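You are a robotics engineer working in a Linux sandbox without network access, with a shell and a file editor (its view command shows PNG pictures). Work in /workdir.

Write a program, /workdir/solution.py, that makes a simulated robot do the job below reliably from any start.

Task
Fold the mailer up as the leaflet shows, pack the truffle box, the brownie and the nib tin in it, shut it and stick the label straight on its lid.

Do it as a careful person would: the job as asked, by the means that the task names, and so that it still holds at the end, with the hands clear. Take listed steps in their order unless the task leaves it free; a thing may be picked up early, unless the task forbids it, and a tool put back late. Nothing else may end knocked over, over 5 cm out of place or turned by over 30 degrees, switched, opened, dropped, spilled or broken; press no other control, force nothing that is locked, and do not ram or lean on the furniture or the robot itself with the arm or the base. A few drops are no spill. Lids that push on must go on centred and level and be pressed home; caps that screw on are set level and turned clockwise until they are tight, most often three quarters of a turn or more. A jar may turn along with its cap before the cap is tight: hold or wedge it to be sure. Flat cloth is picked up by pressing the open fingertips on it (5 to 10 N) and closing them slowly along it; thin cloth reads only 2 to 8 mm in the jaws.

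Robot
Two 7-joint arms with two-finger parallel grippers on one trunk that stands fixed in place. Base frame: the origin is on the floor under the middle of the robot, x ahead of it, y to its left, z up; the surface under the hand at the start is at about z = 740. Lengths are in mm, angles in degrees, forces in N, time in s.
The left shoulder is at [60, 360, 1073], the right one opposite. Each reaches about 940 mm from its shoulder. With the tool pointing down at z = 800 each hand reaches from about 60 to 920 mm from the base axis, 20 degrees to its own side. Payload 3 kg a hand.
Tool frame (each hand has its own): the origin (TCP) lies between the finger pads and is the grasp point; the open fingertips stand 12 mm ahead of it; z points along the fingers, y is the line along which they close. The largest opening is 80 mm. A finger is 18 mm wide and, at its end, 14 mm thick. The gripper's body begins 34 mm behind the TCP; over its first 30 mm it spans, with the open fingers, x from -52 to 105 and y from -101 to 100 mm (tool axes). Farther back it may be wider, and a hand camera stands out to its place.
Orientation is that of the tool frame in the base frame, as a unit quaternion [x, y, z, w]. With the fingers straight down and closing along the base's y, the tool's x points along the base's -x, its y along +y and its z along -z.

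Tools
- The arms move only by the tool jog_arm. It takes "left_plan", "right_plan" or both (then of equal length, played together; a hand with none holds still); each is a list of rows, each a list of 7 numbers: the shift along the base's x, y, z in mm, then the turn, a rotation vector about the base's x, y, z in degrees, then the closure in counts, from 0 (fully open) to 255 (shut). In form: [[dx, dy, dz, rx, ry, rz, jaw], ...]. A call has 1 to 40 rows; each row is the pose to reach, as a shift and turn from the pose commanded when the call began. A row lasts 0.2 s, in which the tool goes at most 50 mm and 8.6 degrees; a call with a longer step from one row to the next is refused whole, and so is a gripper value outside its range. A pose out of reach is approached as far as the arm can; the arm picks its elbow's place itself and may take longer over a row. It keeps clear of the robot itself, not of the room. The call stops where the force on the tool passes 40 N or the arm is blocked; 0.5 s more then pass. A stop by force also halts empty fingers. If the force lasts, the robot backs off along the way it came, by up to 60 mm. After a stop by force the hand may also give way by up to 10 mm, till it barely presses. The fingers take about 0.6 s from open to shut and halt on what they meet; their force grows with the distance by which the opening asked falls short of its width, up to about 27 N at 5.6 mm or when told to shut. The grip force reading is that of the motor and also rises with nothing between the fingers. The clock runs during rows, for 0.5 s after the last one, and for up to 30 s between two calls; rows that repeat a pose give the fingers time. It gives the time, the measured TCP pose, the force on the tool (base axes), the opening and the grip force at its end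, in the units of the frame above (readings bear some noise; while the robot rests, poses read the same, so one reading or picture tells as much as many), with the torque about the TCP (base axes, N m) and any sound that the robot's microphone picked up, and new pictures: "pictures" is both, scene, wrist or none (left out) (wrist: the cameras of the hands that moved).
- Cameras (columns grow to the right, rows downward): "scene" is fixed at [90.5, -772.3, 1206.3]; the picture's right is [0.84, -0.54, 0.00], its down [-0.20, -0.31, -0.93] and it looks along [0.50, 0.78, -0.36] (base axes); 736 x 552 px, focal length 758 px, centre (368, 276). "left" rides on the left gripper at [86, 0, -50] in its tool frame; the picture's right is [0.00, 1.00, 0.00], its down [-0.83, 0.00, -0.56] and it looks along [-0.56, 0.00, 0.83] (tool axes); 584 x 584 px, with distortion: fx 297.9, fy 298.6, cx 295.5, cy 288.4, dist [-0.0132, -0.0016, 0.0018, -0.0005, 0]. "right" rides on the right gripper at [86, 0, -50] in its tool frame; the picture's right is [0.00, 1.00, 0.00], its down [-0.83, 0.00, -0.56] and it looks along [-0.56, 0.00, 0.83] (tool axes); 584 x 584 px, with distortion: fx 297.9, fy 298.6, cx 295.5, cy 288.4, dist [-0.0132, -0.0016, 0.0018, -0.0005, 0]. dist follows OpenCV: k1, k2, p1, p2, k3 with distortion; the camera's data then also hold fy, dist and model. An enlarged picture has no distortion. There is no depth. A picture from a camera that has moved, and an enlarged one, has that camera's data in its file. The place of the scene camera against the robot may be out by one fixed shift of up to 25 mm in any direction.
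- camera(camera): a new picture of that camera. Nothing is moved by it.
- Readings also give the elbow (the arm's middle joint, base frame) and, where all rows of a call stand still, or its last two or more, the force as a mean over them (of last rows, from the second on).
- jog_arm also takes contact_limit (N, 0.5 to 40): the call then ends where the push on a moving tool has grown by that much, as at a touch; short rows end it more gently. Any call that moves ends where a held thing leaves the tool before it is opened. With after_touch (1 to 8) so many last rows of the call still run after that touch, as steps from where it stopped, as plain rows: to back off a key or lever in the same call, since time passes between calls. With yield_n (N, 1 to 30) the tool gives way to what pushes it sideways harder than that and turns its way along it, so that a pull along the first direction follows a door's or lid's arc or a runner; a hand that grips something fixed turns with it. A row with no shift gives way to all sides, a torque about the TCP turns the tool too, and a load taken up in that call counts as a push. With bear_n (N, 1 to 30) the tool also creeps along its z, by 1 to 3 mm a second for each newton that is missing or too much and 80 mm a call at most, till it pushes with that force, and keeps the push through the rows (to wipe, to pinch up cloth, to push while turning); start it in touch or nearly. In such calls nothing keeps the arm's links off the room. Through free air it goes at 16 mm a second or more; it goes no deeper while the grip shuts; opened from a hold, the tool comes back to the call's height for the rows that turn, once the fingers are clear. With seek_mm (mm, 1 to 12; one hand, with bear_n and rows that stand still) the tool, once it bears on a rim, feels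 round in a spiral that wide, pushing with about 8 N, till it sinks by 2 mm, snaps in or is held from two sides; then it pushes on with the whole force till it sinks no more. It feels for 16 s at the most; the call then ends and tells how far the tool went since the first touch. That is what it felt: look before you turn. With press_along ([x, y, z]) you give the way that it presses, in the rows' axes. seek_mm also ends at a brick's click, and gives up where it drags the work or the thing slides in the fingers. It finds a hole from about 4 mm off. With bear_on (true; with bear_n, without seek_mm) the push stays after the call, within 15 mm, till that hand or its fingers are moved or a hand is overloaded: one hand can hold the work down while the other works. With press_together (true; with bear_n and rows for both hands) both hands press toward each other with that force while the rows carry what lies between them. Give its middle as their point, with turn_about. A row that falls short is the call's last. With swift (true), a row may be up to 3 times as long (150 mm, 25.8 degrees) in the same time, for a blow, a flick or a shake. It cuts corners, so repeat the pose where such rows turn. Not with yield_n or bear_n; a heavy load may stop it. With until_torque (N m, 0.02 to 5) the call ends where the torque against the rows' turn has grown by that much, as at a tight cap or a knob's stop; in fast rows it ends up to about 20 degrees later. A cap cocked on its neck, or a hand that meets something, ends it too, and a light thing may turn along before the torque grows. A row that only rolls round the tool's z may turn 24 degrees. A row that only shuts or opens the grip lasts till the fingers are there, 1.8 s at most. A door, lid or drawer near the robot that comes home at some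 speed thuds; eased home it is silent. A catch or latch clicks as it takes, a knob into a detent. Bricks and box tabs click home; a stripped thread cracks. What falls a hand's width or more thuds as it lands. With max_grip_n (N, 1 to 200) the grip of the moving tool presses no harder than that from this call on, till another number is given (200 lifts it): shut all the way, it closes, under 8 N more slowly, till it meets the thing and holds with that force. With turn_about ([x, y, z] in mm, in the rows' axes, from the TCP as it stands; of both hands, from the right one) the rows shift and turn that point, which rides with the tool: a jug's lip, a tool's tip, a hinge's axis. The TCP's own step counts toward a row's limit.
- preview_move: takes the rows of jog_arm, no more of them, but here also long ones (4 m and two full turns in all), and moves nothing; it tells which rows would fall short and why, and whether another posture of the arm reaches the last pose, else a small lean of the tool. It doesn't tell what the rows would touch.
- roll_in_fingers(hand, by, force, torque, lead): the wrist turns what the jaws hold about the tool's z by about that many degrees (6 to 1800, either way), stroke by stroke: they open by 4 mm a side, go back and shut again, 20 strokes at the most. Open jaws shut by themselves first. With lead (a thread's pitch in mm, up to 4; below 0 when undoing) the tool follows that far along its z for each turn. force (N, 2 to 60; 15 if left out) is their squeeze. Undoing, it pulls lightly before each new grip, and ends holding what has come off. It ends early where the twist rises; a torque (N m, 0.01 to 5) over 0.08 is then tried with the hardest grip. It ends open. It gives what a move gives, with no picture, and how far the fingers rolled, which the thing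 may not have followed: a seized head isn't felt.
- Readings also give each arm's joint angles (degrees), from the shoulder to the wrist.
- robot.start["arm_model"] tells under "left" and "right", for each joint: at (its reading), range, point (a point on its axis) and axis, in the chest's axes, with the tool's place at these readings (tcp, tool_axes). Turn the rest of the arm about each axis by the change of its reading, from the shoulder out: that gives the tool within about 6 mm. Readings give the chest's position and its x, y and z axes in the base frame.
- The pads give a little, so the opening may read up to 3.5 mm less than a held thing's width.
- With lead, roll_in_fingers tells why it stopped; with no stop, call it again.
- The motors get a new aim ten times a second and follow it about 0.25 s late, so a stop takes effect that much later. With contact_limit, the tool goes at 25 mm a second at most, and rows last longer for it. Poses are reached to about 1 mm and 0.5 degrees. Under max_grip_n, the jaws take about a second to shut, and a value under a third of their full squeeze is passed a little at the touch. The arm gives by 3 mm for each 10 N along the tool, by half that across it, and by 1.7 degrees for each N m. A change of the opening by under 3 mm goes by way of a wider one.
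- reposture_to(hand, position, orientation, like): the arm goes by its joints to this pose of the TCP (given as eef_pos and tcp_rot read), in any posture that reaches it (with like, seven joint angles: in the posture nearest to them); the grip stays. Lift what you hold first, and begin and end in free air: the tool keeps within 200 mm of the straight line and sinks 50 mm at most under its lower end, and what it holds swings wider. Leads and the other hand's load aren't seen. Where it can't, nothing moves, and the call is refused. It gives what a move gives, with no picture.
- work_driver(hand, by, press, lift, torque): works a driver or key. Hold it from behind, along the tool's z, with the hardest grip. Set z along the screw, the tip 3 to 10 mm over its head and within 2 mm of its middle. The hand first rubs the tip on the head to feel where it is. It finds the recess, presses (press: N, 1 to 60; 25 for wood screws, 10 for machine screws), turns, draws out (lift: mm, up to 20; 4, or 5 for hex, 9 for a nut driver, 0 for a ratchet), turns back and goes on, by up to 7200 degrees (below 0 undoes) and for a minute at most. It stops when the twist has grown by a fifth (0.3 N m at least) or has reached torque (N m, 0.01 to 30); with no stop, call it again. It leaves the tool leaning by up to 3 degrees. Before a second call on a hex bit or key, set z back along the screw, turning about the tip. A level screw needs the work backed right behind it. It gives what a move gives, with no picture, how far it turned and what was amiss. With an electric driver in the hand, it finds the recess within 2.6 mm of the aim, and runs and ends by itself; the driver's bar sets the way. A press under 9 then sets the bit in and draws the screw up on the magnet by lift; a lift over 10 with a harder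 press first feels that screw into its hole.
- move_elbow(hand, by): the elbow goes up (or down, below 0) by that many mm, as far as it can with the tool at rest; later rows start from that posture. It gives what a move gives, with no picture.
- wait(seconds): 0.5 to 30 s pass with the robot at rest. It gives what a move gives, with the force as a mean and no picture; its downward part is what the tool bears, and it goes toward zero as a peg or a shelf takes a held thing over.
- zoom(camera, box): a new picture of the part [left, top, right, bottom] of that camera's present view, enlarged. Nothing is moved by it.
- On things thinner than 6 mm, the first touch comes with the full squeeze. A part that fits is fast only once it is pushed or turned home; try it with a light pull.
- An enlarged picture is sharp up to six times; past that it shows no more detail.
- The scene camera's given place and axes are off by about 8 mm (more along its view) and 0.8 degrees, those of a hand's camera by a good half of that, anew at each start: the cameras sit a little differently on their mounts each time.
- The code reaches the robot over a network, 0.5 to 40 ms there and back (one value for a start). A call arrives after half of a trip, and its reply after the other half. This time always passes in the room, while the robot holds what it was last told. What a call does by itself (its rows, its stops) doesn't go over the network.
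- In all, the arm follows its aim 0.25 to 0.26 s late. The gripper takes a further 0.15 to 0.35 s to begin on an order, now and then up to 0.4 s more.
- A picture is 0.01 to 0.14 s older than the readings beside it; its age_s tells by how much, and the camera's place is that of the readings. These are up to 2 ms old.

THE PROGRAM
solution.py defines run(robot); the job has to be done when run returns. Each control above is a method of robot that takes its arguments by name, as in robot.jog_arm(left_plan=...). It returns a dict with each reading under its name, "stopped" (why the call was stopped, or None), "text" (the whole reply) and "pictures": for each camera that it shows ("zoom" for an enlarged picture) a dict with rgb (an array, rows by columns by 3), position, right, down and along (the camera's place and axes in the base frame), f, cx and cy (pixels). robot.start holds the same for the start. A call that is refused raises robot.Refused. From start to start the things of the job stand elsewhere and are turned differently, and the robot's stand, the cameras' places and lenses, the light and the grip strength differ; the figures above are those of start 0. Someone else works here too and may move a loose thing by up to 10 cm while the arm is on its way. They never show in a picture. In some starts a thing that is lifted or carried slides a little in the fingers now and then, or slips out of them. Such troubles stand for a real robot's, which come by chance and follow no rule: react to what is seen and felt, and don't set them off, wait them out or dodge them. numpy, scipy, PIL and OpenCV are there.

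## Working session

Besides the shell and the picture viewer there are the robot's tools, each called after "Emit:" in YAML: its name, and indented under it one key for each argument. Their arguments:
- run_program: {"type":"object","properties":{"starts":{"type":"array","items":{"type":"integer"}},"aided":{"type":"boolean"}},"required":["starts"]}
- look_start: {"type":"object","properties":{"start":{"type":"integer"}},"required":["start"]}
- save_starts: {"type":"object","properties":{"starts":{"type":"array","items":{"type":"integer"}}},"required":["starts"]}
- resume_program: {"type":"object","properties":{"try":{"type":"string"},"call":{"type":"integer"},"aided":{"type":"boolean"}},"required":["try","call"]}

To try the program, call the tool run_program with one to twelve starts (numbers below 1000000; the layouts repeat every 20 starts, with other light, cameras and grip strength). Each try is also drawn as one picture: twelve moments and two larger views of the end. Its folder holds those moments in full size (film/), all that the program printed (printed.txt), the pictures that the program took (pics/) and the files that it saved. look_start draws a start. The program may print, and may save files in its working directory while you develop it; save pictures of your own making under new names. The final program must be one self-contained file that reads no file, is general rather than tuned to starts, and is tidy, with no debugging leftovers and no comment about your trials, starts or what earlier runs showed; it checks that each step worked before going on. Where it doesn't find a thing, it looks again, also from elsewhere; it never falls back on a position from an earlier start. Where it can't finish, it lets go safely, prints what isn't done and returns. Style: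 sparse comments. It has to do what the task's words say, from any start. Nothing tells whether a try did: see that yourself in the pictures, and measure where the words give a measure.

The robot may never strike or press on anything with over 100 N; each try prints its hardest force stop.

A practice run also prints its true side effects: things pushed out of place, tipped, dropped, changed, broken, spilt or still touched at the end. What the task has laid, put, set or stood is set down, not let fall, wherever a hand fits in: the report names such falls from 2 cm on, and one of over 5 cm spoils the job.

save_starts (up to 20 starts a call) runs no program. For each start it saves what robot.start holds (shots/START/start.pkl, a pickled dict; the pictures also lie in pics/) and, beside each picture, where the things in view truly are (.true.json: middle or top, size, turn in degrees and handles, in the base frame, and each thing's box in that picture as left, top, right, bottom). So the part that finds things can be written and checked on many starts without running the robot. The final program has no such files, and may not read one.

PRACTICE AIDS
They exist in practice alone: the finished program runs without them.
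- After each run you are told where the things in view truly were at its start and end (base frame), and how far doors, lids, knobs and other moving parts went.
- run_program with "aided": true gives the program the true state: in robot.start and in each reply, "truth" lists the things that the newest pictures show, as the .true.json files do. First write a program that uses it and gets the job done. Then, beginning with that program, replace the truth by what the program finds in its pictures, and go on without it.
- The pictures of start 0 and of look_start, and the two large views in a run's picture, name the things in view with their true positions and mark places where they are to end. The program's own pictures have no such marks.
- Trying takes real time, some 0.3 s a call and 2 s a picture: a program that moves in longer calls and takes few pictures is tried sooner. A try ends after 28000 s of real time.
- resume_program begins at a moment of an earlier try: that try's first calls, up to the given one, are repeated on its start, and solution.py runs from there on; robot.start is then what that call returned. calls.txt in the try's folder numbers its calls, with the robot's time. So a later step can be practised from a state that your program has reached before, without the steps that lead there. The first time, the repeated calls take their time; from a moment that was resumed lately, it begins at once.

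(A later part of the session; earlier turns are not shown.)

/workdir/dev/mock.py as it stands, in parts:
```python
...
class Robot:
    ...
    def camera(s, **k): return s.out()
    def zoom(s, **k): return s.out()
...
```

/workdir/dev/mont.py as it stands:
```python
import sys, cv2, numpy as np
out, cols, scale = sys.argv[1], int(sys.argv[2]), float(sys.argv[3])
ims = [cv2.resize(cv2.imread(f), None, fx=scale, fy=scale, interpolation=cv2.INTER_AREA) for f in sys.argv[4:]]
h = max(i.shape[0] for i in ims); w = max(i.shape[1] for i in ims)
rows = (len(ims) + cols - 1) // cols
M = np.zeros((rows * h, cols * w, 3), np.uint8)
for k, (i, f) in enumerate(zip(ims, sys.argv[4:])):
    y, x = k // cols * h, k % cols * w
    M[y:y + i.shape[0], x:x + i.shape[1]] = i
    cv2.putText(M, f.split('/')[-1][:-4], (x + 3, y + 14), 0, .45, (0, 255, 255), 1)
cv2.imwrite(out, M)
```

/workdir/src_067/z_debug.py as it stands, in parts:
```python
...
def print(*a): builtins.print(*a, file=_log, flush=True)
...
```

```bash
cd /workdir; cat src/d_room.py; cat src/e_fold.py
```

```text
# ---------------------------------------------------------------- the table and what is on it

STATIONS = [(600, 260, 22), (420, 320, 34), (590, 170, 42), (520, 410, 42)]
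HAND_POINTS = np.vstack([*(block((-x, x), (y - 25, y + 25), z, 3) for y in (-75, -25, 25, 75)
                           for x, z in ((20, (-60, -36)), (31, (-100, -64)))),
                         *HAND_BODY[1:], block((-45, 45), (-45, 45), (-230, -125)), *finger_blocks(40)])


def thinned(points):
    points = points[points[:, 2] < 230]
    return points[np.unique(np.int32(points // 12), axis=0, return_index=True)[1]]


def within(M, thing):
    return bool(np.all(np.abs(M.local(thing.frame.origin)[:2]) < (56, 92)))


class Job(Arms):
    def __init__(self, robot):
        super().__init__(robot)
        self.box, self.leaflet = make_mailer(), make_leaflet()
        self.board = make_block('board', brown, 260, 140, 12)
        self.label = make_block('label', white, 80, 56, .5, 74.5)
        self.feeder = make_block('feeder', dark, 118, 120, 75)
        self.goods = [make_block('truffle box', pink, 76, 40, 36, 12), make_block('brownie', yellow, 78, 34, 18, 12),
                      make_block('nib tin', green, 45, 45, 22, 12)]
        self.edge, self.done = None, set()

    def views_from(self, place):
        self.both({h: [(*place(h, s), 80)] for h, s in SIDE.items()}, rest=1)
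        return [self.view(h) for h in SIDE]

    def station(self, x, y, pitch):
        return self.views_from(lambda h, s: (vec(x, y * s, 1070), ry(pitch) @ DOWN))

    def find(self, thing, views, *hidden, period=180, share=.4):
        """Searches the whole table, with more pictures from elsewhere if need be."""
        for place in [None, *STATIONS]:
            views = views + self.station(*place) if place else views
            clear = [v.without(*hidden) for v in views]
            if thing.search(clear, period) > .6 and thing.fit(clear)[0] > share:
                return
        raise Failed(f'the {thing.name} was not found')

    def look(self, *hands, views=(), slack=6., rough=False):
        """Brings the mailer's place and hinge angles up to date; gives its frame."""
        box, fits = self.box, []
        views = [view.without(self.board) for view in [*views, *map(self.view, hands)]]
        score = box.scorer(views)
        box.expect('rock', 0, 0)
        if 8 < box['back'] < 45 and not self.pressing:
            box.scan(score, rock=vec(0, box['back']))
        state, leeway = box.state.copy(), box.slack.copy()
        sprung = (np.abs(state) > 20) & (leeway > 0)
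        for reach, loose in ((24 * rough, 0), (24 * rough, 10), (120, 0), (120, 10)):
            box.state, box.slack = state.copy(), np.maximum(leeway, loose * sprung)
            box.slack[:3] = (12, 12, 5) if reach else (slack, slack, slack / 2.5)
            if reach > 24:
                box.scan(score, x=steps(reach, 20), y=steps(reach, 20), yaw=steps(24, 12))
            if reach:
                box.scan(score, x=steps(24, 8), y=steps(24, 8), yaw=steps(8, 4))
            for hinge, i in [(k, box.index[k]) for k in box.hinges] * 2:
                if box.slack[i] >= 10:
                    box.scan(score, **{hinge: state[i] - box[hinge] + steps(2.5 * box.slack[i], 4)})
            share, size = box.fit(views)
            merit = (share - .05 * len(fits)) * (size > 40)
            fits.append((merit, box.state, np.minimum(box.slack, np.maximum(box.doubt, 3))))
            if max(fit[0] for fit in fits) > .62:
                break
        share, box.state, box.slack = max(fits, key=lambda fit: fit[0])
        if share < .48:
            box.state, box.slack = state, leeway
            raise Failed('the mailer is not seen as expected')
        return box.frame

    def look_again(self, *hands):
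        """Makes sure that the mailer was not moved while a hand was on its way to it."""
        before = self.box.state[:3].copy()
        M = self.look(*hands, slack=4)
        if np.abs(self.box.state[:3] - before).max() > 11:
            raise Failed('the mailer has been moved')
        return M

    def unpacked(self):
        return [t for t in self.goods if t.name not in self.done]

    def room(self, goods=True):
        """A function that gives how far points are, sideways, from anything that reaches up to them."""
        cell, levels = 4., vec(0, 18, 40, 54, 81, 120, 170, 230)
        sheet = self.leaflet.solids()[0]
        things = [self.board, self.feeder, *self.unpacked() * goods]
        maps = []
        for level in levels:
            taken = np.zeros((300, 400), np.uint8)
            taken[:, int(self.wall / cell + 200.5):] = 1
            for solid in [sheet[sheet[:, 2] > TABLE + level - 20], *(t.solids()[0] for t in things)]:
                if solid[:, 2].max() > TABLE + level - 4:
                    cv2.fillConvexPoly(taken, cv2.convexHull(np.int32(solid[:, 1::-1] / cell + (200.5, .5))), 1)
            outside, inside = (cv2.distanceTransform(mask, cv2.DIST_L2, 5) for mask in (1 - taken, taken))
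            maps.append(cell * (outside - inside))
        maps = np.array(maps)

        def gaps(points, poses):
            c, s = cos(poses[:, 2:]), sin(poses[:, 2:])
            x = poses[:, :1] + c * points[:, 0] - s * points[:, 1]
            y = poses[:, 1:2] + s * points[:, 0] + c * points[:, 1]
            level = np.maximum(np.searchsorted(levels, points[:, 2], 'right') - 1, 0)
            return maps[level, np.clip(np.int32(x / cell + .5), 0, 299), np.clip(np.int32(y / cell + 200.5), 0, 399)].min(1)
        return gaps

    def footprint(self):
        state = self.box.state.copy()
        state[:3] = 0
        return thinned(np.vstack(self.box.solids(state)) - TABLE * UP)

    def best_place(self, tools, favourite, shun=()):
        """Where these poses (hand, place, orientation) have room and are in reach; shun keeps points off spots."""
        poses = np.stack(np.meshgrid(np.arange(self.edge + 72, 640, 12), steps(240, 12), steps(30, 5)), -1).reshape(-1, 3)
        c, s, gaps, here = cos(poses[:, 2]), sin(poses[:, 2]), self.room(not shun), self.box.state[:3]

        def turned(u, v, z):
            return np.c_[c * u - s * v, s * u + c * v, np.full_like(c, z)]

        def lack(value, least, scale):
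            return (np.maximum(least - value, 0) / scale) ** 2

        origins = np.c_[poses[:, :2], np.full_like(c, TABLE)]
        cost = (((poses - favourite) / (45, 90, 8)) ** 2).sum(1) + lack(poses[:, 0], self.edge + 72 + 85 * np.abs(s), 3)
        reach = np.array([stretch(hand, origins + turned(*p), turned(*R[:, 2])) for hand, p, R in tools])
        cost += lack(reach.min(0), FOLDED, 7) + lack(STRETCHED, reach.max(0), 7)
        for u, v, spot, least in shun:
            cost += lack(np.linalg.norm((origins + turned(u, v, 0))[:, :2] - spot, axis=1), least, 8)
        card, hands = self.footprint(), thinned(np.vstack([HAND_POINTS @ R.T + vec(*p) for _, p, R in tools]))
        best = np.inf, None
        for batch in np.array_split(np.argsort(cost), len(poses) // 100):
            if cost[batch[0]] > best[0]:
                break
            total = cost[batch] + lack(gaps(hands, poses[batch]), 24, 3) + lack(gaps(card, poses[batch]), 16, 2)
            for k in (.25, .5, .75) if self.box['back'] > 45 else ():
                total += lack(gaps(card, here + k * (poses[batch] - here)), 5, 3)
            best = min(best, (total.min(), batch[total.argmin()]))
        return Frame(*poses[best[1]])


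def survey(b):
    box = b.box
    for _ in range(3):
        views = b.station(470, 170, 52)
        b.find(box, views, period=360, share=0)
        C = box.frame(50, 0, 0)
        views += b.station(min(C[0] + 130, 600), 340, 29)
        views += b.views_from(lambda h, s: (C + vec(-20, 190 * s, 230), rz(-70 * s) @ ry(10) @ DOWN))
        views += b.views_from(lambda h, s: (C + vec(0, 190 * s, 200), rz(-10 * s) @ sideways(h, 55)))
        box.search(views)
        for mount in b.mounts.values():
            mount[:] = 0
        if box.fit(views, (14, 12, 8, 6, 4, 3, 3, 2, 2), b.mounts)[0] > .75:
            break
    else:
        raise Failed('the flat mailer was not found')
    b.edge = table_edge([v.without(box) for v in views], np.vstack(box.solids())[:, 0].min())
    for thing in [*b.goods, b.board]:
        b.find(thing, views, box, share=.15)
    find_leaflet(b, views)
    b.wall = left_wall([v.without(box, b.board, b.leaflet, *b.goods) for v in views], b.edge)
    b.find(b.label, views, b.leaflet)
    place_feeder(b, views)


def find_leaflet(b, views):
    leaflet = b.leaflet
    for place in [None, *STATIONS]:
        views = views + b.station(*place) if place else views
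        clear = [v.without(b.box, b.board) for v in views]
        leaflet.state[:3] = b.edge + 490, 0, 0
        score = leaflet.scorer(clear, 8)
        leaflet.scan(score, x=steps(120, 30), y=steps(250, 50), yaw=steps(20, 10))
        leaflet.scan(score, x=steps(24, 8), y=steps(45, 15), yaw=steps(8, 4))
        if leaflet.fit(clear, (20, 12, 8, 5, 3, 3))[0] > .4:
            return
    raise Failed('the leaflet was not found')


def place_feeder(b, views):
    """The feeder lies under the label's trailing end; the label's u is turned to point that way."""
    L = b.label.frame
    options = [vec(*L(43 * s, 0, 0)[:2], wrap(L.yaw + 90 - 90 * s), 0, 0) for s in (1, -1)]
    b.feeder.state = max(options, key=b.feeder.scorer([v.without(b.label) for v in views]))
    b.label.state[2] = b.feeder['yaw']


# ---------------------------------------------------------------- folding

DRAG_SPOTS = [(87, 122), (-85, 105), (-85, 30), (170, 30), (170, 100), (0, 110), (0, 180), (140, 60), (87, 50), (0, 50)]


class Crease:
    """A panel that lies along `outward` when flat and rises about a line through `point`."""

    def __init__(self, point, outward):
        self.point, self.outward = point, outward

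    def along(self, angle):
        return self.outward * cos(angle) + UP * sin(angle)

    def at(self, angle, radius):
        return self.point + radius * self.along(angle)

    def push(self, angle, radius, R, width=0.):
        """The tool's place with its fingertips against the panel's outer face."""
        normal, corners = self.along(angle + 90), tip_corners(R, width) - TIP * R[:, 2]
        return tip_at(self.at(angle, radius) - normal * (1.5 + (corners @ normal).max()), R)


def side_view(hand, M, v=215, z=150):
    return at_ease(hand, M(0, v * SIDE[hand], z), M.R @ sideways(hand, 55))


def beside(b, hand, M, u, v=240, z=160, R=None):
    """A pose in the free air on the hand's own side of the mailer."""
    return at_ease(hand, M(u, v * SIDE[hand], z), b.aim[hand][1] if R is None else R)


def park(b):
    """Lifts both hands over everything, to either side of the mailer; gives their views."""
    F, apart, ways = Frame(max(b.box['x'], 520), b.box['y'], np.clip(wrap(b.box['yaw']), -20, 20)), 210, {}
    if any(map(b.wound_up, SIDE)):
        F, apart = Frame(490, 0, 0), 170
    for hand, (p, R) in b.aim.items():
        q, Q = side_view(hand, F, apart, 290)
        ways[hand] = [at_ease(hand, vec(*p[:2], max(p[2], TABLE + 260)), R), (q, F.R @ DOWN if hand in b.load else Q)]
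    b.both(ways, rest=1)
    return [b.view(h) for h in SIDE]


def between(first, last, step):
    return np.linspace(first, last, int(np.ceil(abs(last - first) / step)) + 1)


def square_up(b):
    """Slides the flat mailer to where both hands can work on it."""
    tools = [('left', (33, 0, 18), ry(48) @ DOWN), ('left', (0, 200, 15), sideways('left', 0, True)),
             ('right', (-125, 0, 13), DOWN), ('right', (235, -110, 15), rz(-10) @ sideways('right', 22)),
             ('right', (233, -142, 55), sideways('right', 42)), ('right', (228, -92, 35), sideways('right', 42))]
    goal = b.best_place(tools, (490, -10, 3))
    for stroke in range(8):
        M = b.box.frame
        slack = 1 + stroke / 4
        if np.linalg.norm(M.origin - goal.origin) < 9 * slack and abs(wrap(M.yaw - goal.yaw)) < 3 * slack:
            return
        slide(b, drag_path(b, M, goal))
    raise Failed('the mailer does not slide into place')


def drag_path(b, M, goal):
    """The poses of the next stroke, along a bow that keeps clear of the other things."""
    gaps, points, t = b.room(), b.footprint(), np.linspace(0, 1, 25)[:, None]

    def path(turn, bow, t):
        yaw = M.yaw + turn * t
        middle = M(50, 0, 0)[:2] * (1 - t) + goal(50, 0, 0)[:2] * t + 4 * t * (1 - t) * bow
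        return np.c_[middle - 50 * np.c_[cos(yaw), sin(yaw)], yaw]

    def cost(option):
        poses = path(*option, t)
        overhang = np.maximum(b.edge + 135 - poses[:, 0] - 50 * cos(poses[:, 2]), 0)
        return ((np.maximum(14 - gaps(points, poses), 0) ** 2 + overhang ** 2 / 4).mean()
                + (option[1] ** 2).sum() / 900 + abs(option[0]) / 4)

    turn = wrap(goal.yaw - M.yaw)
    turn, bow = min(((a, vec(x, y)) for a in (turn, turn - 360 * np.sign(turn))
                     for x in steps(105, 15) for y in steps(105, 15)), key=cost)
    return path(turn, bow, t / np.ceil(abs(turn) / 64 + 1e-6))


def drag_tools(b, poses):
    """Where each hand presses on the blank and how it stands, in the mailer's axes."""
    first, middle, last = (Frame(*poses[k]) for k in (0, len(poses) // 2, -1))
    gaps = b.room()

    def options(s):
        for (u, v), e, roll in product(DRAG_SPOTS, (1, -1), (0, 40, -40)):
            spot, R = vec(u, v * e, 0), middle.R.T @ ry(12) @ rx(-14 * s) @ rz(roll) @ DOWN
            x = [F(*spot)[0] for F in (first, middle, last)]
            gap = gaps(HAND_POINTS @ R.T + spot + 15 * UP, poses).min()
            yield 6 * max(20 - gap, 0) + max(b.edge + 25 - min(x), 310 - min(x), max(x) - 690, 0) + abs(roll) / 4, spot, R

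    def cost(pair):
        (a, p, _), (c, q, _) = pair
        span, across = np.linalg.norm(p - q), vec(*((F.R @ (p - q))[1] for F in (middle, first, last)))
        crowding = 3 * np.maximum(vec(215, 185, 185) - across, 0).sum() - 60 * across[0] / max(span, 1)
        return a + c + crowding + np.linalg.norm(p + q - (90, 0, 0)) / 20 + max(235 - span, span - 330, 0)

    return {h: option[1:] for h, option in zip(SIDE, min(product(options(1), options(-1)), key=cost))}


def slide(b, poses):
    frames, tools = [Frame(*pose) for pose in poses], drag_tools(b, poses)

    def at(hand, F, gap):
        spot, R = F(*tools[hand][0]), F.R @ tools[hand][1]
        return over_table(tip_at(spot, R), R, 0, gap), R, 0

    start = {h: at(h, frames[0], 160) for h in SIDE}
    b.both({h: [((b.aim[h][0] + start[h][0]) / 2 + vec(0, 40 * s, 0), ry(12) @ rx(-14 * s) @ DOWN, 0), start[h]]
            for h, s in SIDE.items()}, rest=1)
    if np.linalg.norm(b.look(*SIDE).origin - frames[0].origin) > 15:
        return
    b.both({h: [at(h, frames[0], 60), (*at(h, frames[0], 6), 25)] for h in SIDE})
    b.both({h: [(None,)] for h in SIDE}, rest=4, bear_n=7.5, press_along=[0, 0, -1])
    sunk = {h: b.aim[h][0][2] - at(h, frames[0], 0)[0][2] for h in SIDE}
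< truncated lines 314-341 >
...lse
    b.box.state[:2] += ((b.pose(hand)[0] - p) @ inward - 4.5) * inward[:2]
    for rows in ([(0, 3.5, -3, 0), (.4, 7, -3, 0), (.4, 7, .4, 0), (-3, 7, .4, 0)], [(-1.5, 7, 1.6, 7), level(20, 6)],
                 [level(26, 13), level(32, 20)], [level(40, 24), level(48, 28)], [level(56, 28), level(64, 28)]):
        origin, last = b.aim[hand][0] - pose(0, *last)[0], rows[-1]
        if not b.play({hand: [pose(origin, *row) for row in rows + rows[-1:]]},
                      bear_n=8 if last[1] < 42 else 6, press_along=list(inward)):
            return False
        if np.linalg.norm(b.force(hand)) < 1.6:
            return False
    return True


def fold_front(b):
    box, M = b.box, b.box.frame
    holder, pusher = ry(48) @ DOWN, ry(-28) @ DOWN
    b.both({'left': [(M(60, 150, 150), M.R @ ry(30) @ DOWN, 80)],
            'right': [(*at_ease('right', M(-120, -130, 150), M.R @ DOWN), 39)]})
    for _ in range(8):
        b.both({'left': [(M(33, 0, 110), M.R @ holder)], 'right': [(M(-145, 0, 90), M.R @ DOWN)]}, rest=1)
        M = b.look(*SIDE)
        if box['front'] > 62:
            b.go('right', (M(-125, -20, 115),), beside(b, 'right', M, -70, 160, 130), beside(b, 'right', M, -60))
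            return
        b.hold_down('left', M(33, 0, 0), M.R @ holder, pull=-.7 * M.R[:, 0])
        M = b.look_again('right')
        angle = box['front']
        if angle > 22:
            b.go('right', (M(-145, 0, 30), M.R @ pusher), step=15)
            push_front(b, M, M.R @ pusher, angle - 14)
        elif lift_front(b, M):
            push_front(b, b.box.frame, M.R @ pusher, 66)
        else:
            box.expect('front', 14, 10)
            b.go('right', (b.pose('right')[0] + M.R @ vec(-15, 0, 15),))
        b.let_go('left', 30)
    raise Failed('the front wall does not come up')


def push_front(b, M, R, start):
    """Takes the wall far past upright, so that it springs back to about upright."""
    wall = Crease(M(-56.5, 0, 1.5), -M.R[:, 0])
    b.box.expect('front', 52, 16)
    b.go('right', *[(wall.push(a, np.interp(a, [70, 94], [55, 48]), R, 39), R) for a in between(start, 140, 8)], rest=10)
    b.go('right', *[(wall.push(a, 48, R, 39),) for a in between(126, 62, 16)], (M(-125, 0, 62),))


def lift_edge(b, crease, R, angle, stages):
    """Friction on the right fingertips carries the lid's edge up along its arc."""
    hand, radius, corners = 'right', 159, tip_corners(R)
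    low = corners[corners[:, 2] < corners[:, 2].min() + .5]
    low = low[low @ crease.outward < (low @ crease.outward).min() + .5].mean(0)
    p = crease.at(angle, radius) + 6 * crease.outward - low
    p[2] = max(TABLE + .6 - low[2], p[2] - 14)
    b.skim(hand, p, R, 0)
    if not (b.feel(hand, -crease.outward, 16) and b.bear(hand, stages[0][1], 2, -crease.outward)):
        return False
    for goal, push in stages:
        if goal < angle + 3:
            continue
        p, rise = b.aim[hand][0], crease.at(goal, radius) - crease.at(angle, radius)
        borne = b.play({hand: [(p + rise * k, R, 0) for k in (.5, 1, 1)]},
                       bear_n=push, press_along=list(-crease.along((goal + angle) / 2)))
        angle = goal
        if not borne or b.force(hand) @ crease.along(angle) < 1.8:
            return False
    return True


def lid_rise(box):
    return box['back'] + .62 * box['lid']


def raise_lid(b):
    """A first lift leaves the lid's edge a little off the table, where a second one gets a better hold."""
    box, M, hand = b.box, b.box.frame, 'right'
    tool = rz(-10) @ sideways(hand, 22)
    b.both({hand: [(*beside(b, hand, M, -40, z=200), 0), (M(170, -200, 170), M.R @ tool)],
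            'left': [(M(-12, 35, 120), M.R @ ry(-12) @ DOWN, 80)]}, rest=1)
    M = b.look(*SIDE)
    for _ in range(7):
        angle = lid_rise(box)
        if angle > 17:
            return
        if not b.holding('left'):
            b.hold_down('left', M(-12, 35, 0), M.R @ ry(-12) @ DOWN, pull=.27 * M.R[:, 0])
            M = b.look_again(hand)
        back, R = Crease(M(56.5, -105, 1.5), M.R[:, 0]), M.R @ tool
        b.go(hand, (M(240, -120, 90), R))
        if angle < 2.5:
            lift_edge(b, back, R, 0, [(4, 8), (9, 8), (15, 7), (22, 6), (29, 5), (35, 5)])
            box.expect('back', 5, 4)
        elif lift_edge(b, back, R, angle, [(12, 5), (22, 5), (34, 4), (46, 4), (56, 4)]):
            offset = b.aim[hand][0] - back.at(56, 159)
            b.go(hand, *[(offset + back.at(a, 159),) for a in (62, 68, 74, 79, 84)], rest=10)
            b.go(hand, *[(offset + back.at(a, 159),) for a in (76, 68, 60, 54, 48)])
            box.expect('back', 33, 10)
        else:
            box.expect('back', 12, 10)
        b.go(hand, (b.aim[hand][0] + M.R @ vec(14, -5, 8),), (b.aim[hand][0] + M.R @ vec(20, -50, 30),),
             (M(170, -200, 170),), rest=1)
        box.expect('lid', 0, 2)
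        M = b.look(hand, slack=3)
    raise Failed('the lid does not come up')


def fold_back(b):
    """Takes the back wall far past upright, so that it springs back to about upright."""
    raise_lid(b)
    box, M, hand = b.box, b.box.frame, 'right'
    if 'left' in b.pressing:
        b.let_go('left', 120)
    b.both({'left': [(*beside(b, 'left', M, -20, 200, 130, M.R @ sideways('left', 0, True)), 76)],
            hand: [(M(170, -200, 170), M.R @ sideways(hand, 42), 0)]}, step=30, rest=1)
    M = b.look(*SIDE)
    b.hold_down('left', M(0, 200, 0), M.R @ sideways('left', 0, True), 76, approach=M.R @ vec(box['rock'], 0, 65))
    M = b.look_again(hand)
    R, Q = M.R @ sideways(hand, 42), M.R @ rz(-10) @ ry(28) @ DOWN
    corner = min(tip_corners(R), key=lambda c: c @ M.R @ vec(1, 0, 1))

    def under(a):
        u, z = (165 * cos(a) + 1.5 / sin(a), 165 * sin(a) - 24) if a < 90 else (
            141 * cos(a) + 1.5 * sin(a), 141 * sin(a) - 1.5 * cos(a))
        return M(56.5 + u, -83, 1.5 + z) - corner, R

    def on(a, radius, k=1.):
        S = join(split(R, hand) * (1 - k) + split(Q, hand) * k)
        return Crease(M(56.5, min(-80 + 80 * k, -52), 1.5), M.R[:, 0]).push(a, radius, S), S

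    first = np.clip(lid_rise(box) - 7, 11, 22)
    p = under(first)[0]
    b.go(hand, (p + M.R @ vec(8, -70, 45), R), (p + M.R @ vec(8, -50, 20),), (p,), step=25)
    box.expect('back', 70, 22)
    b.go(hand, *[under(a) for a in between(first + 6, 126, 7)])
    b.go(hand, *[on(127 + 7 * k, 140 - 15 * k, k) for k in np.linspace(0, 1, 15)[1:]])
    b.go(hand, *[on(a, radius) for a, radius in ((135, 105), (136, 85), (137, 68), (138, 58), (139, 48))])
    b.go(hand, *[on(a, 48) for a in np.linspace(143, 159, 5)], rest=1)
    b.call('wait', seconds=6)
    b.go(hand, on(140, 49), on(125, 54), (M(62, -52, 110), Q), (M(95, -60, 175), M.R @ rz(-10) @ ry(10) @ DOWN),
         (M(95, -200, 200),), beside(b, hand, M, 40, 260, 200, M.R @ DOWN), step=25)
    b.let_go('left', 40)
    box.expect('front', box['front'], 6)
    for side in SIDE:
        box.expect(f'{side} back ear', -10, 9)
    b.both({hand: [side_view(hand, M, 240, 170)], 'left': [beside(b, 'left', M, 0, 215, 150)]}, rest=1)
    b.look(*SIDE)
    if box['back'] < 72:
        raise Failed('the back wall does not stay up')


def wall_grip(b, hand, M, up=0.):
    """The pose that pinches the front wall; higher once there are goods behind it."""
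    packed = b.unpacked() != b.goods
    return M(-56.5, 66 * SIDE[hand], 47 + 11 * packed + up), M.R @ sideways(hand, 18, True)


def take_hold(b, hand, goal):
    """One hand pinches the front wall, sets the mailer at the goal and presses it on the table."""
    box, M, s, other = b.box, b.box.frame, SIDE[hand], OTHER[hand]
    R = wall_grip(b, hand, M)[1]
    turned = bool(abs(split(b.aim[hand][1], hand)[3] - split(R, hand)[3]) > 30)
    b.both({hand: [(*beside(b, hand, M, -60, R=R), 50)] * turned + [(M(-56, 84 * s, 130), R, 50)],
            other: [beside(b, other, M, -40), (*side_view(other, M), 36)]}, rest=1)
    M = b.look(*SIDE)
    p, R = wall_grip(b, hand, M)
    sag = M.R[:, 0] * np.clip(-36 * cos(box['front']), -16, 0)
    b.go(hand, (M(-56.5, 75 * s, 90) + sag, R), (p + sag / 2,), (p, None, 0), rest=3)
    b.take(hand, 'front wall', 1)
    box.expect('front', 90, 1.5)
    box.expect('back', box['back'], 5)
    b.go(other, side_view(other, M), rest=1)
    M = b.look_again(other)
    carry(b, hand, M, goal, side_view(other, goal))
    b.press(hand, 13)
    return b.look(other)


def carry(b, hand, M, goal, escort):
    n = int(max(np.linalg.norm(goal.origin - M.origin) / 15, abs(goal.yaw - M.yaw) / 3)) + 1
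    path = b.rows(hand, [wall_grip(b, hand, M, 3)])
    for k in np.linspace(0, 1, n + 1)[1:]:
        F = Frame(*(M.origin + (goal.origin - M.origin) * k)[:2], M.yaw + wrap(goal.yaw - M.yaw) * k)
        path.append((*wall_grip(b, hand, F, 3), 0))
    b.box.state[:3] = *goal.origin[:2], goal.yaw
    b.play({hand: path + [(*wall_grip(b, hand, goal), 0)] * 2, OTHER[hand]: b.rows(OTHER[hand], [escort], 17)})


def release(b, hand):
    del b.load[hand]
    b.go(hand, (b.pose(hand)[0], None, 44), rest=2)
    b.shift(hand, 85 * UP)


def squeeze_flap(b, hand, spot, R, behind, dwell):
    """Sweeps a flap round its crease and flattens it on its panel; spot(d, r) is d ahead of the panel, r out."""
    def at(ahead, out, width=36):
        return tip_at(spot(ahead - width / 2 - 7, out), R), R, width

    for _ in range(3):
        b.go(hand, at(-behind, 72), at(-behind, 33))
        b.go(hand, at(0, 33), at(14, 27), at(24, 13), at(26, 0), at(21, -14), step=8, rest=1)
        b.go(hand, (*at(11, -14, 5)[:2], 0, 3), rest=dwell)
        doubled = 3.2 < b.width(hand) < 12
        b.go(hand, (*at(25, -14), 4), rest=1)
        b.go(hand, at(25, 55), at(15, 72), step=15)
        if doubled:
            return
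    raise Failed('a flap does not fold')


def ear_tool(hand, end):
    """At the back the hand is rolled a little, so that its camera stays behind the lid's wing."""
    R = sideways(hand, 65)
    return rotmat(9 * (end > 0) * np.cross(R[:, 0], (1, 0, 0))) @ R


def fold_ears(b, hand, M):
    s = SIDE[hand]
    for wall, end in (('front', -1), ('back', 1)):
        ear, R = f'{hand} {wall} ear', M.R @ ear_tool(hand, end)
        if ear in b.done:
            continue
        if b.aim[hand][0][2] > TABLE + 70:
            b.go(hand, (tip_at(M(end * 100, 175 * s, 90), R), R, 36))
        b.box.expect(ear, 45, 22)
        squeeze_flap(b, hand, lambda d, r: M(end * (59.5 - d), (94.7 + r) * s, 32 + end), R, 28 + 4 * end, 5 + 3 * end)
        b.box.expect(ear, 90, 3)
        b.box.expect('back', b.box['back'], 5)
        b.done.add(ear)
    if b.aim[hand][0][2] < TABLE + 70:
        b.go(hand, (b.aim[hand][0] + M.R @ vec(-30, 0, 50), M.R @ sideways(hand, 60)))


def raise_flap(b, hand):
    """The holding hand rocks the mailer so that a finger gets under the side flap."""
    box, M, s, other = b.box, b.box.frame, SIDE[hand], OTHER[hand]
    far = 99.5 if f'{other} wall' in b.done else 226

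    def at(v, z):
        R = M.R @ sideways(hand, 45)
        return tip_at(M(-36, v * s, z), R), R, 0

    def rocked(height):
        (p, R), pivot = wall_grip(b, other, M), M(0, -far * s, 0)
        Q = M.R @ rx(s * np.degrees(height / (226 + far))) @ M.R.T
        return pivot + Q @ (p - pivot) + 2 * UP, Q @ R

    b.go(hand, at(225, 90), at(247, 70), rest=1)
    M = b.look(hand, slack=3)
    b.go(hand, at(247, 14))
    b.go(other, rocked(56), step=8, turn=2.5, rest=1)
    b.go(hand, at(211, 14), step=15)
    box.expect(f'{hand} outer', 30, 14)
    b.play({other: b.rows(other, [rocked(0)], 6, 2), hand: b.rows(hand, [at(205, 20)], 2)})
    b.press(other, 13)
    arc = [at(98 + 108 * cos(a) + 6 * sin(a), 108 * sin(a)) for a in range(22, 83, 10)]
    b.go(hand, *arc)
    b.go(hand, *arc[-2:1:-1], at(215, 75), at(225, 130), rest=1)
    for hinge in ('top', 'inner'):
        box.expect(f'{hand} {hinge}', 1.5, 2)
    b.look(hand, slack=3)
    if box[f'{hand} outer'] < 22:
        raise Failed('the side flap does not come up')


def roll_wall(b, hand, M):
    """With the jaws across the wall, one finger stands the flap up and rolls it over the ears."""
    s, R = SIDE[hand], M.R @ DOWN

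    def at(v, z):
        return M(-6, (v + 38) * s, z + TIP), R, 48

    b.go(hand, at(220, 130), at(212, 62))
    for hinge, angle in (('outer', 80), ('top', 60), ('inner', 60)):
        b.box.expect(f'{hand} {hinge}', angle, 20)
    b.go(hand, at(195, 64), at(165, 86), at(135, 98), at(100, 102), step=12)
    b.go(hand, *[at(98.5 - 48 * sin(a), 66 + 40 * cos(a)) for a in range(15, 91, 15)], step=12)
    b.go(hand, at(43, 50), at(43, 23), step=8)


def seat_tabs(b, hand, M):
    """The jaws bring the two tabs over their slots and the palm presses them home."""
    def at(width, z=23):
        return M(-6, (np.clip(97 + width / 4, 99.7, 104) - max(width + 1, 9.6) / 2) * SIDE[hand], z + TIP), M.R @ DOWN, width

    b.go(hand, at(34), at(34), at(22), at(22), at(12), at(0), rest=5)
    for _ in range(3):
        b.bear(hand, 12, 5, max_grip_n=5)
        for grip in (4, 3, 2):
            b.bear(hand, 24, 6, max_grip_n=grip)
            if b.clicks >= 2:
                break
        b.sync(hand)
        b.go(hand, (None, None, 15), rest=2, max_grip_n=200)
        b.sync(hand)
        b.bear(hand, 24, 6)
        if b.clicks >= 2:
            b.done.add(f'{hand} wall')
            b.clicks = 0
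            for hinge in ('outer', 'top', 'inner', 'front ear', 'back ear'):
                b.box.expect(f'{hand} {hinge}', 90, 0)
            break
        b.go(hand, at(15, 22), at(15, 22), at(0, 22), rest=5)
    b.go(hand, at(19, 40), at(19, 80), (M(-12, 150 * SIDE[hand], 115),), beside(b, hand, M, -30, 220, 150), step=25)
    if f'{hand} wall' not in b.done:
        raise Failed('the tabs do not click into their slots')


def side_place(b, hand):
    s, other = SIDE[hand], OTHER[hand]
    tools = [(other, (-56.5, -v * s, z), sideways(other, 18, True)) for v, z in ((66, 47), (84, 130))]
    tools += [(hand, (u, v * s, 37), ear_tool(hand, u))
              for u, v in ((-108, 178), (-108, 139), (-58, 92), (116, 178), (116, 139), (85, 125), (58, 92))]
    tools += [(hand, (-36, v * s, z), sideways(hand, 45)) for v, z in ((255, 23), (220, 23), (234, 130))]
    tools += [(hand, (-6, v * s, z), DOWN) for v, z in ((250, 74), (258, 142), (82, 30))]
    return b.best_place(tools, (480, -30 * s, 0))


def fold_side(b, hand):
    box, other = b.box, OTHER[hand]
    if f'{hand} wall' not in b.done:
        fold_ears(b, hand, take_hold(b, other, side_place(b, hand)))
        if box[f'{hand} outer'] < 22:
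            raise_flap(b, hand)
        roll_wall(b, hand, box.frame)
        seat_tabs(b, hand, box.frame)
    box.expect('back', 90, 2)
    box.expect('lid', box['lid'], 5)
    if other in b.load and f'{other} wall' in b.done:
        goal = packing_place(b, (470, 0, -5))
        carry(b, other, box.frame, goal, beside(b, hand, goal, -30, 250))
    if other in b.load:
        release(b, other)
```

```bash
cd /workdir; cat > dev/probe.py <<'E'
def run(robot):
    s = robot.start
    print({k: s[k] for k in s if 'eef' in k or 'contact' in k or 'width' in k})
    robot.camera(camera='left'); robot.camera(camera='right'); robot.camera(camera='scene')
    robot.zoom(camera='scene', box=[180, 230, 440, 425])
E
cp dev/probe.py solution.py
```

```text
(no output)
```

Emit:
resume_program:
  try: "067_start367"
  call: 335
  aided: true

```text
start 367: the program ran to its end; ended at 549 s after 4 calls; force stops 0; side effects: post box lid is still touched; post box flap is still touched; post box left side is still touched; post box left roll is still touched; picture: runs/068_start367/film.png
truly, at the start (base frame, mm): mailer middle [569.0, -58.0, 741.0], turned -129.0 degrees; truffle box middle [595.0, 358.0, 770.0], turned -78.0 degrees; mailer inside top [572.0, -61.0, 743.0], turned -129.0 degrees; brownie middle [613.0, 275.0, 761.0], turned -75.0 degrees; nib tin middle [631.0, 195.0, 763.0], turned 12.0 degrees; label middle [603.0, -460.0, 815.0], turned -61.0 degrees; mailer right back ear middle [560.0, -206.0, 741.0], turned to 0.0 degrees (shut 90.0, open 0.0); small beech board middle [613.0, 275.0, 746.0], turned 12.0 degrees; mailer right lid wing middle [634.0, -253.0, 741.0], turned to 0.0 degrees (shut 90.0, open 0.0); mailer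 right wall top middle [466.0, -185.0, 741.0], turned to 0.0 degrees (shut 90.0, open 0.0); mailer right inner wall middle [445.0, -211.0, 741.0], turned to 0.0 degrees (shut 90.0, open 0.0); mailer right outer wall middle [487.0, -159.0, 741.0], turned to -0.0 degrees (shut 90.0, open 0.0); mailer left front ear middle [577.0, 89.0, 741.0], turned to -0.0 degrees (shut 90.0, open 0.0); label feeder middle [640.0, -439.0, 777.0], turned -61.0 degrees; mailer back wall middle [636.0, -113.0, 741.0], turned to -0.0 degrees (shut 90.0, open 0.0); mailer lid middle [703.0, -167.0, 741.0], turned to -0.0 degrees (shut 90.0, open 0.0)
truly, at the end (base frame, mm): mailer middle [457.0, 7.0, 741.0], turned -100.0 degrees; truffle box middle [468.0, 65.0, 761.0], turned -101.0 degrees; brownie middle [454.0, 9.0, 752.0], turned -99.0 degrees; label middle [603.0, -460.0, 815.0], turned -61.0 degrees; mailer left wall top middle [473.0, 100.0, 803.0], turned to 88.9 degrees (shut 90.0, open 0.0); mailer left lid wing middle [467.0, 90.0, 807.0], turned to 98.1 degrees (shut 90.0, open 0.0); mailer tuck flap middle [409.0, 15.0, 824.0], turned to 104.4 degrees (shut 90.0, open 0.0); mailer lid middle [463.0, 6.0, 826.0], turned to 62.8 degrees (shut 90.0, open 0.0); mailer left outer wall middle [474.0, 104.0, 772.0], turned to 90.4 degrees (shut 90.0, open 0.0); mailer left inner wall middle [472.0, 97.0, 773.0], turned to 90.4 degrees (shut 90.0, open 0.0); mailer right lid wing middle [438.0, -76.0, 807.0], turned to 94.4 degrees (shut 90.0, open 0.0); mailer front wall middle [401.0, 17.0, 772.0], turned to 89.1 degrees (shut 90.0, open 0.0); mailer right wall top middle [441.0, -87.0, 802.0], turned to 92.5 degrees (shut 90.0, open 0.0); mailer right inner wall middle [442.0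, -83.0, 772.0], turned to 86.8 degrees (shut 90.0, open 0.0); mailer right front ear middle [409.0, -81.0, 771.0], turned to 89.5 degrees (shut 90.0, open 0.0); mailer back wall middle [512.0, -2.0, 772.0], turned to 91.3 degrees (shut 90.0, open 0.0)
truly, parts that move: mailer right back ear turns from 90 (shut) to 0 (open) degrees: 0 at the start, -35.8 to 172 on the way, 89.5 at the end; mailer right lid wing turns from 90 (shut) to 0 (open) degrees: 0 at the start, -7.8 to 172 on the way, 94.4 at the end; mailer right wall top turns from 90 (shut) to 0 (open) degrees: 0 at the start, -0.1 to 97.6 on the way, 92.5 at the end; mailer right inner wall turns from 90 (shut) to 0 (open) degrees: 0 at the start, 0 to 109.7 on the way, 86.8 at the end; mailer right outer wall turns from 90 (shut) to 0 (open) degrees: -0 at the start, -0 to 90.5 on the way, 89.6 at the end; mailer left front ear turns from 90 (shut) to 0 (open) degrees: -0 at the start, -2.7 to 172 on the way, 90.5 at the end; mailer back wall turns from 90 (shut) to 0 (open) degrees: -0 at the start, -0 to 150.3 on the way, 91.3 at the end; mailer lid turns from 90 (shut) to 0 (open) degrees: -0 at the start, -4.2 to 62.8 on the way, 62.8 at the end
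{'left_eef_pos': [475.1, 121.0, 811.5], 'left_contact_force': [-2.0, 3.1, 18.6], 'left_grip_width': 56.2, 'right_eef_pos': [431.2, -8.7, 838.8], 'right_contact_force': [12.9, -6.7, 21.7], 'right_grip_width': 58.5}
```

```bash
cd /workdir; cp dev/final_067.py solution.py
```

```text
(no output)
```

```bash
cd /workdir; ls runs/068_start367/pics; cat runs/068_start367/printed.txt; P=runs/068_start367/pics; python3 dev/mont.py /tmp/m.png 2 1.5 $(ls $P/*.png | tail -4)
```

```text
381_left.json
381_left.png
382_right.json
382_right.png
383_scene.json
383_scene.png
384_zoom.json
384_zoom.png
{'left_eef_pos': [475.1, 121.0, 811.5], 'left_contact_force': [-2.0, 3.1, 18.6], 'left_grip_width': 56.2, 'right_eef_pos': [431.2, -8.7, 838.8], 'right_contact_force': [12.9, -6.7, 21.7], 'right_grip_width': 58.5}
```

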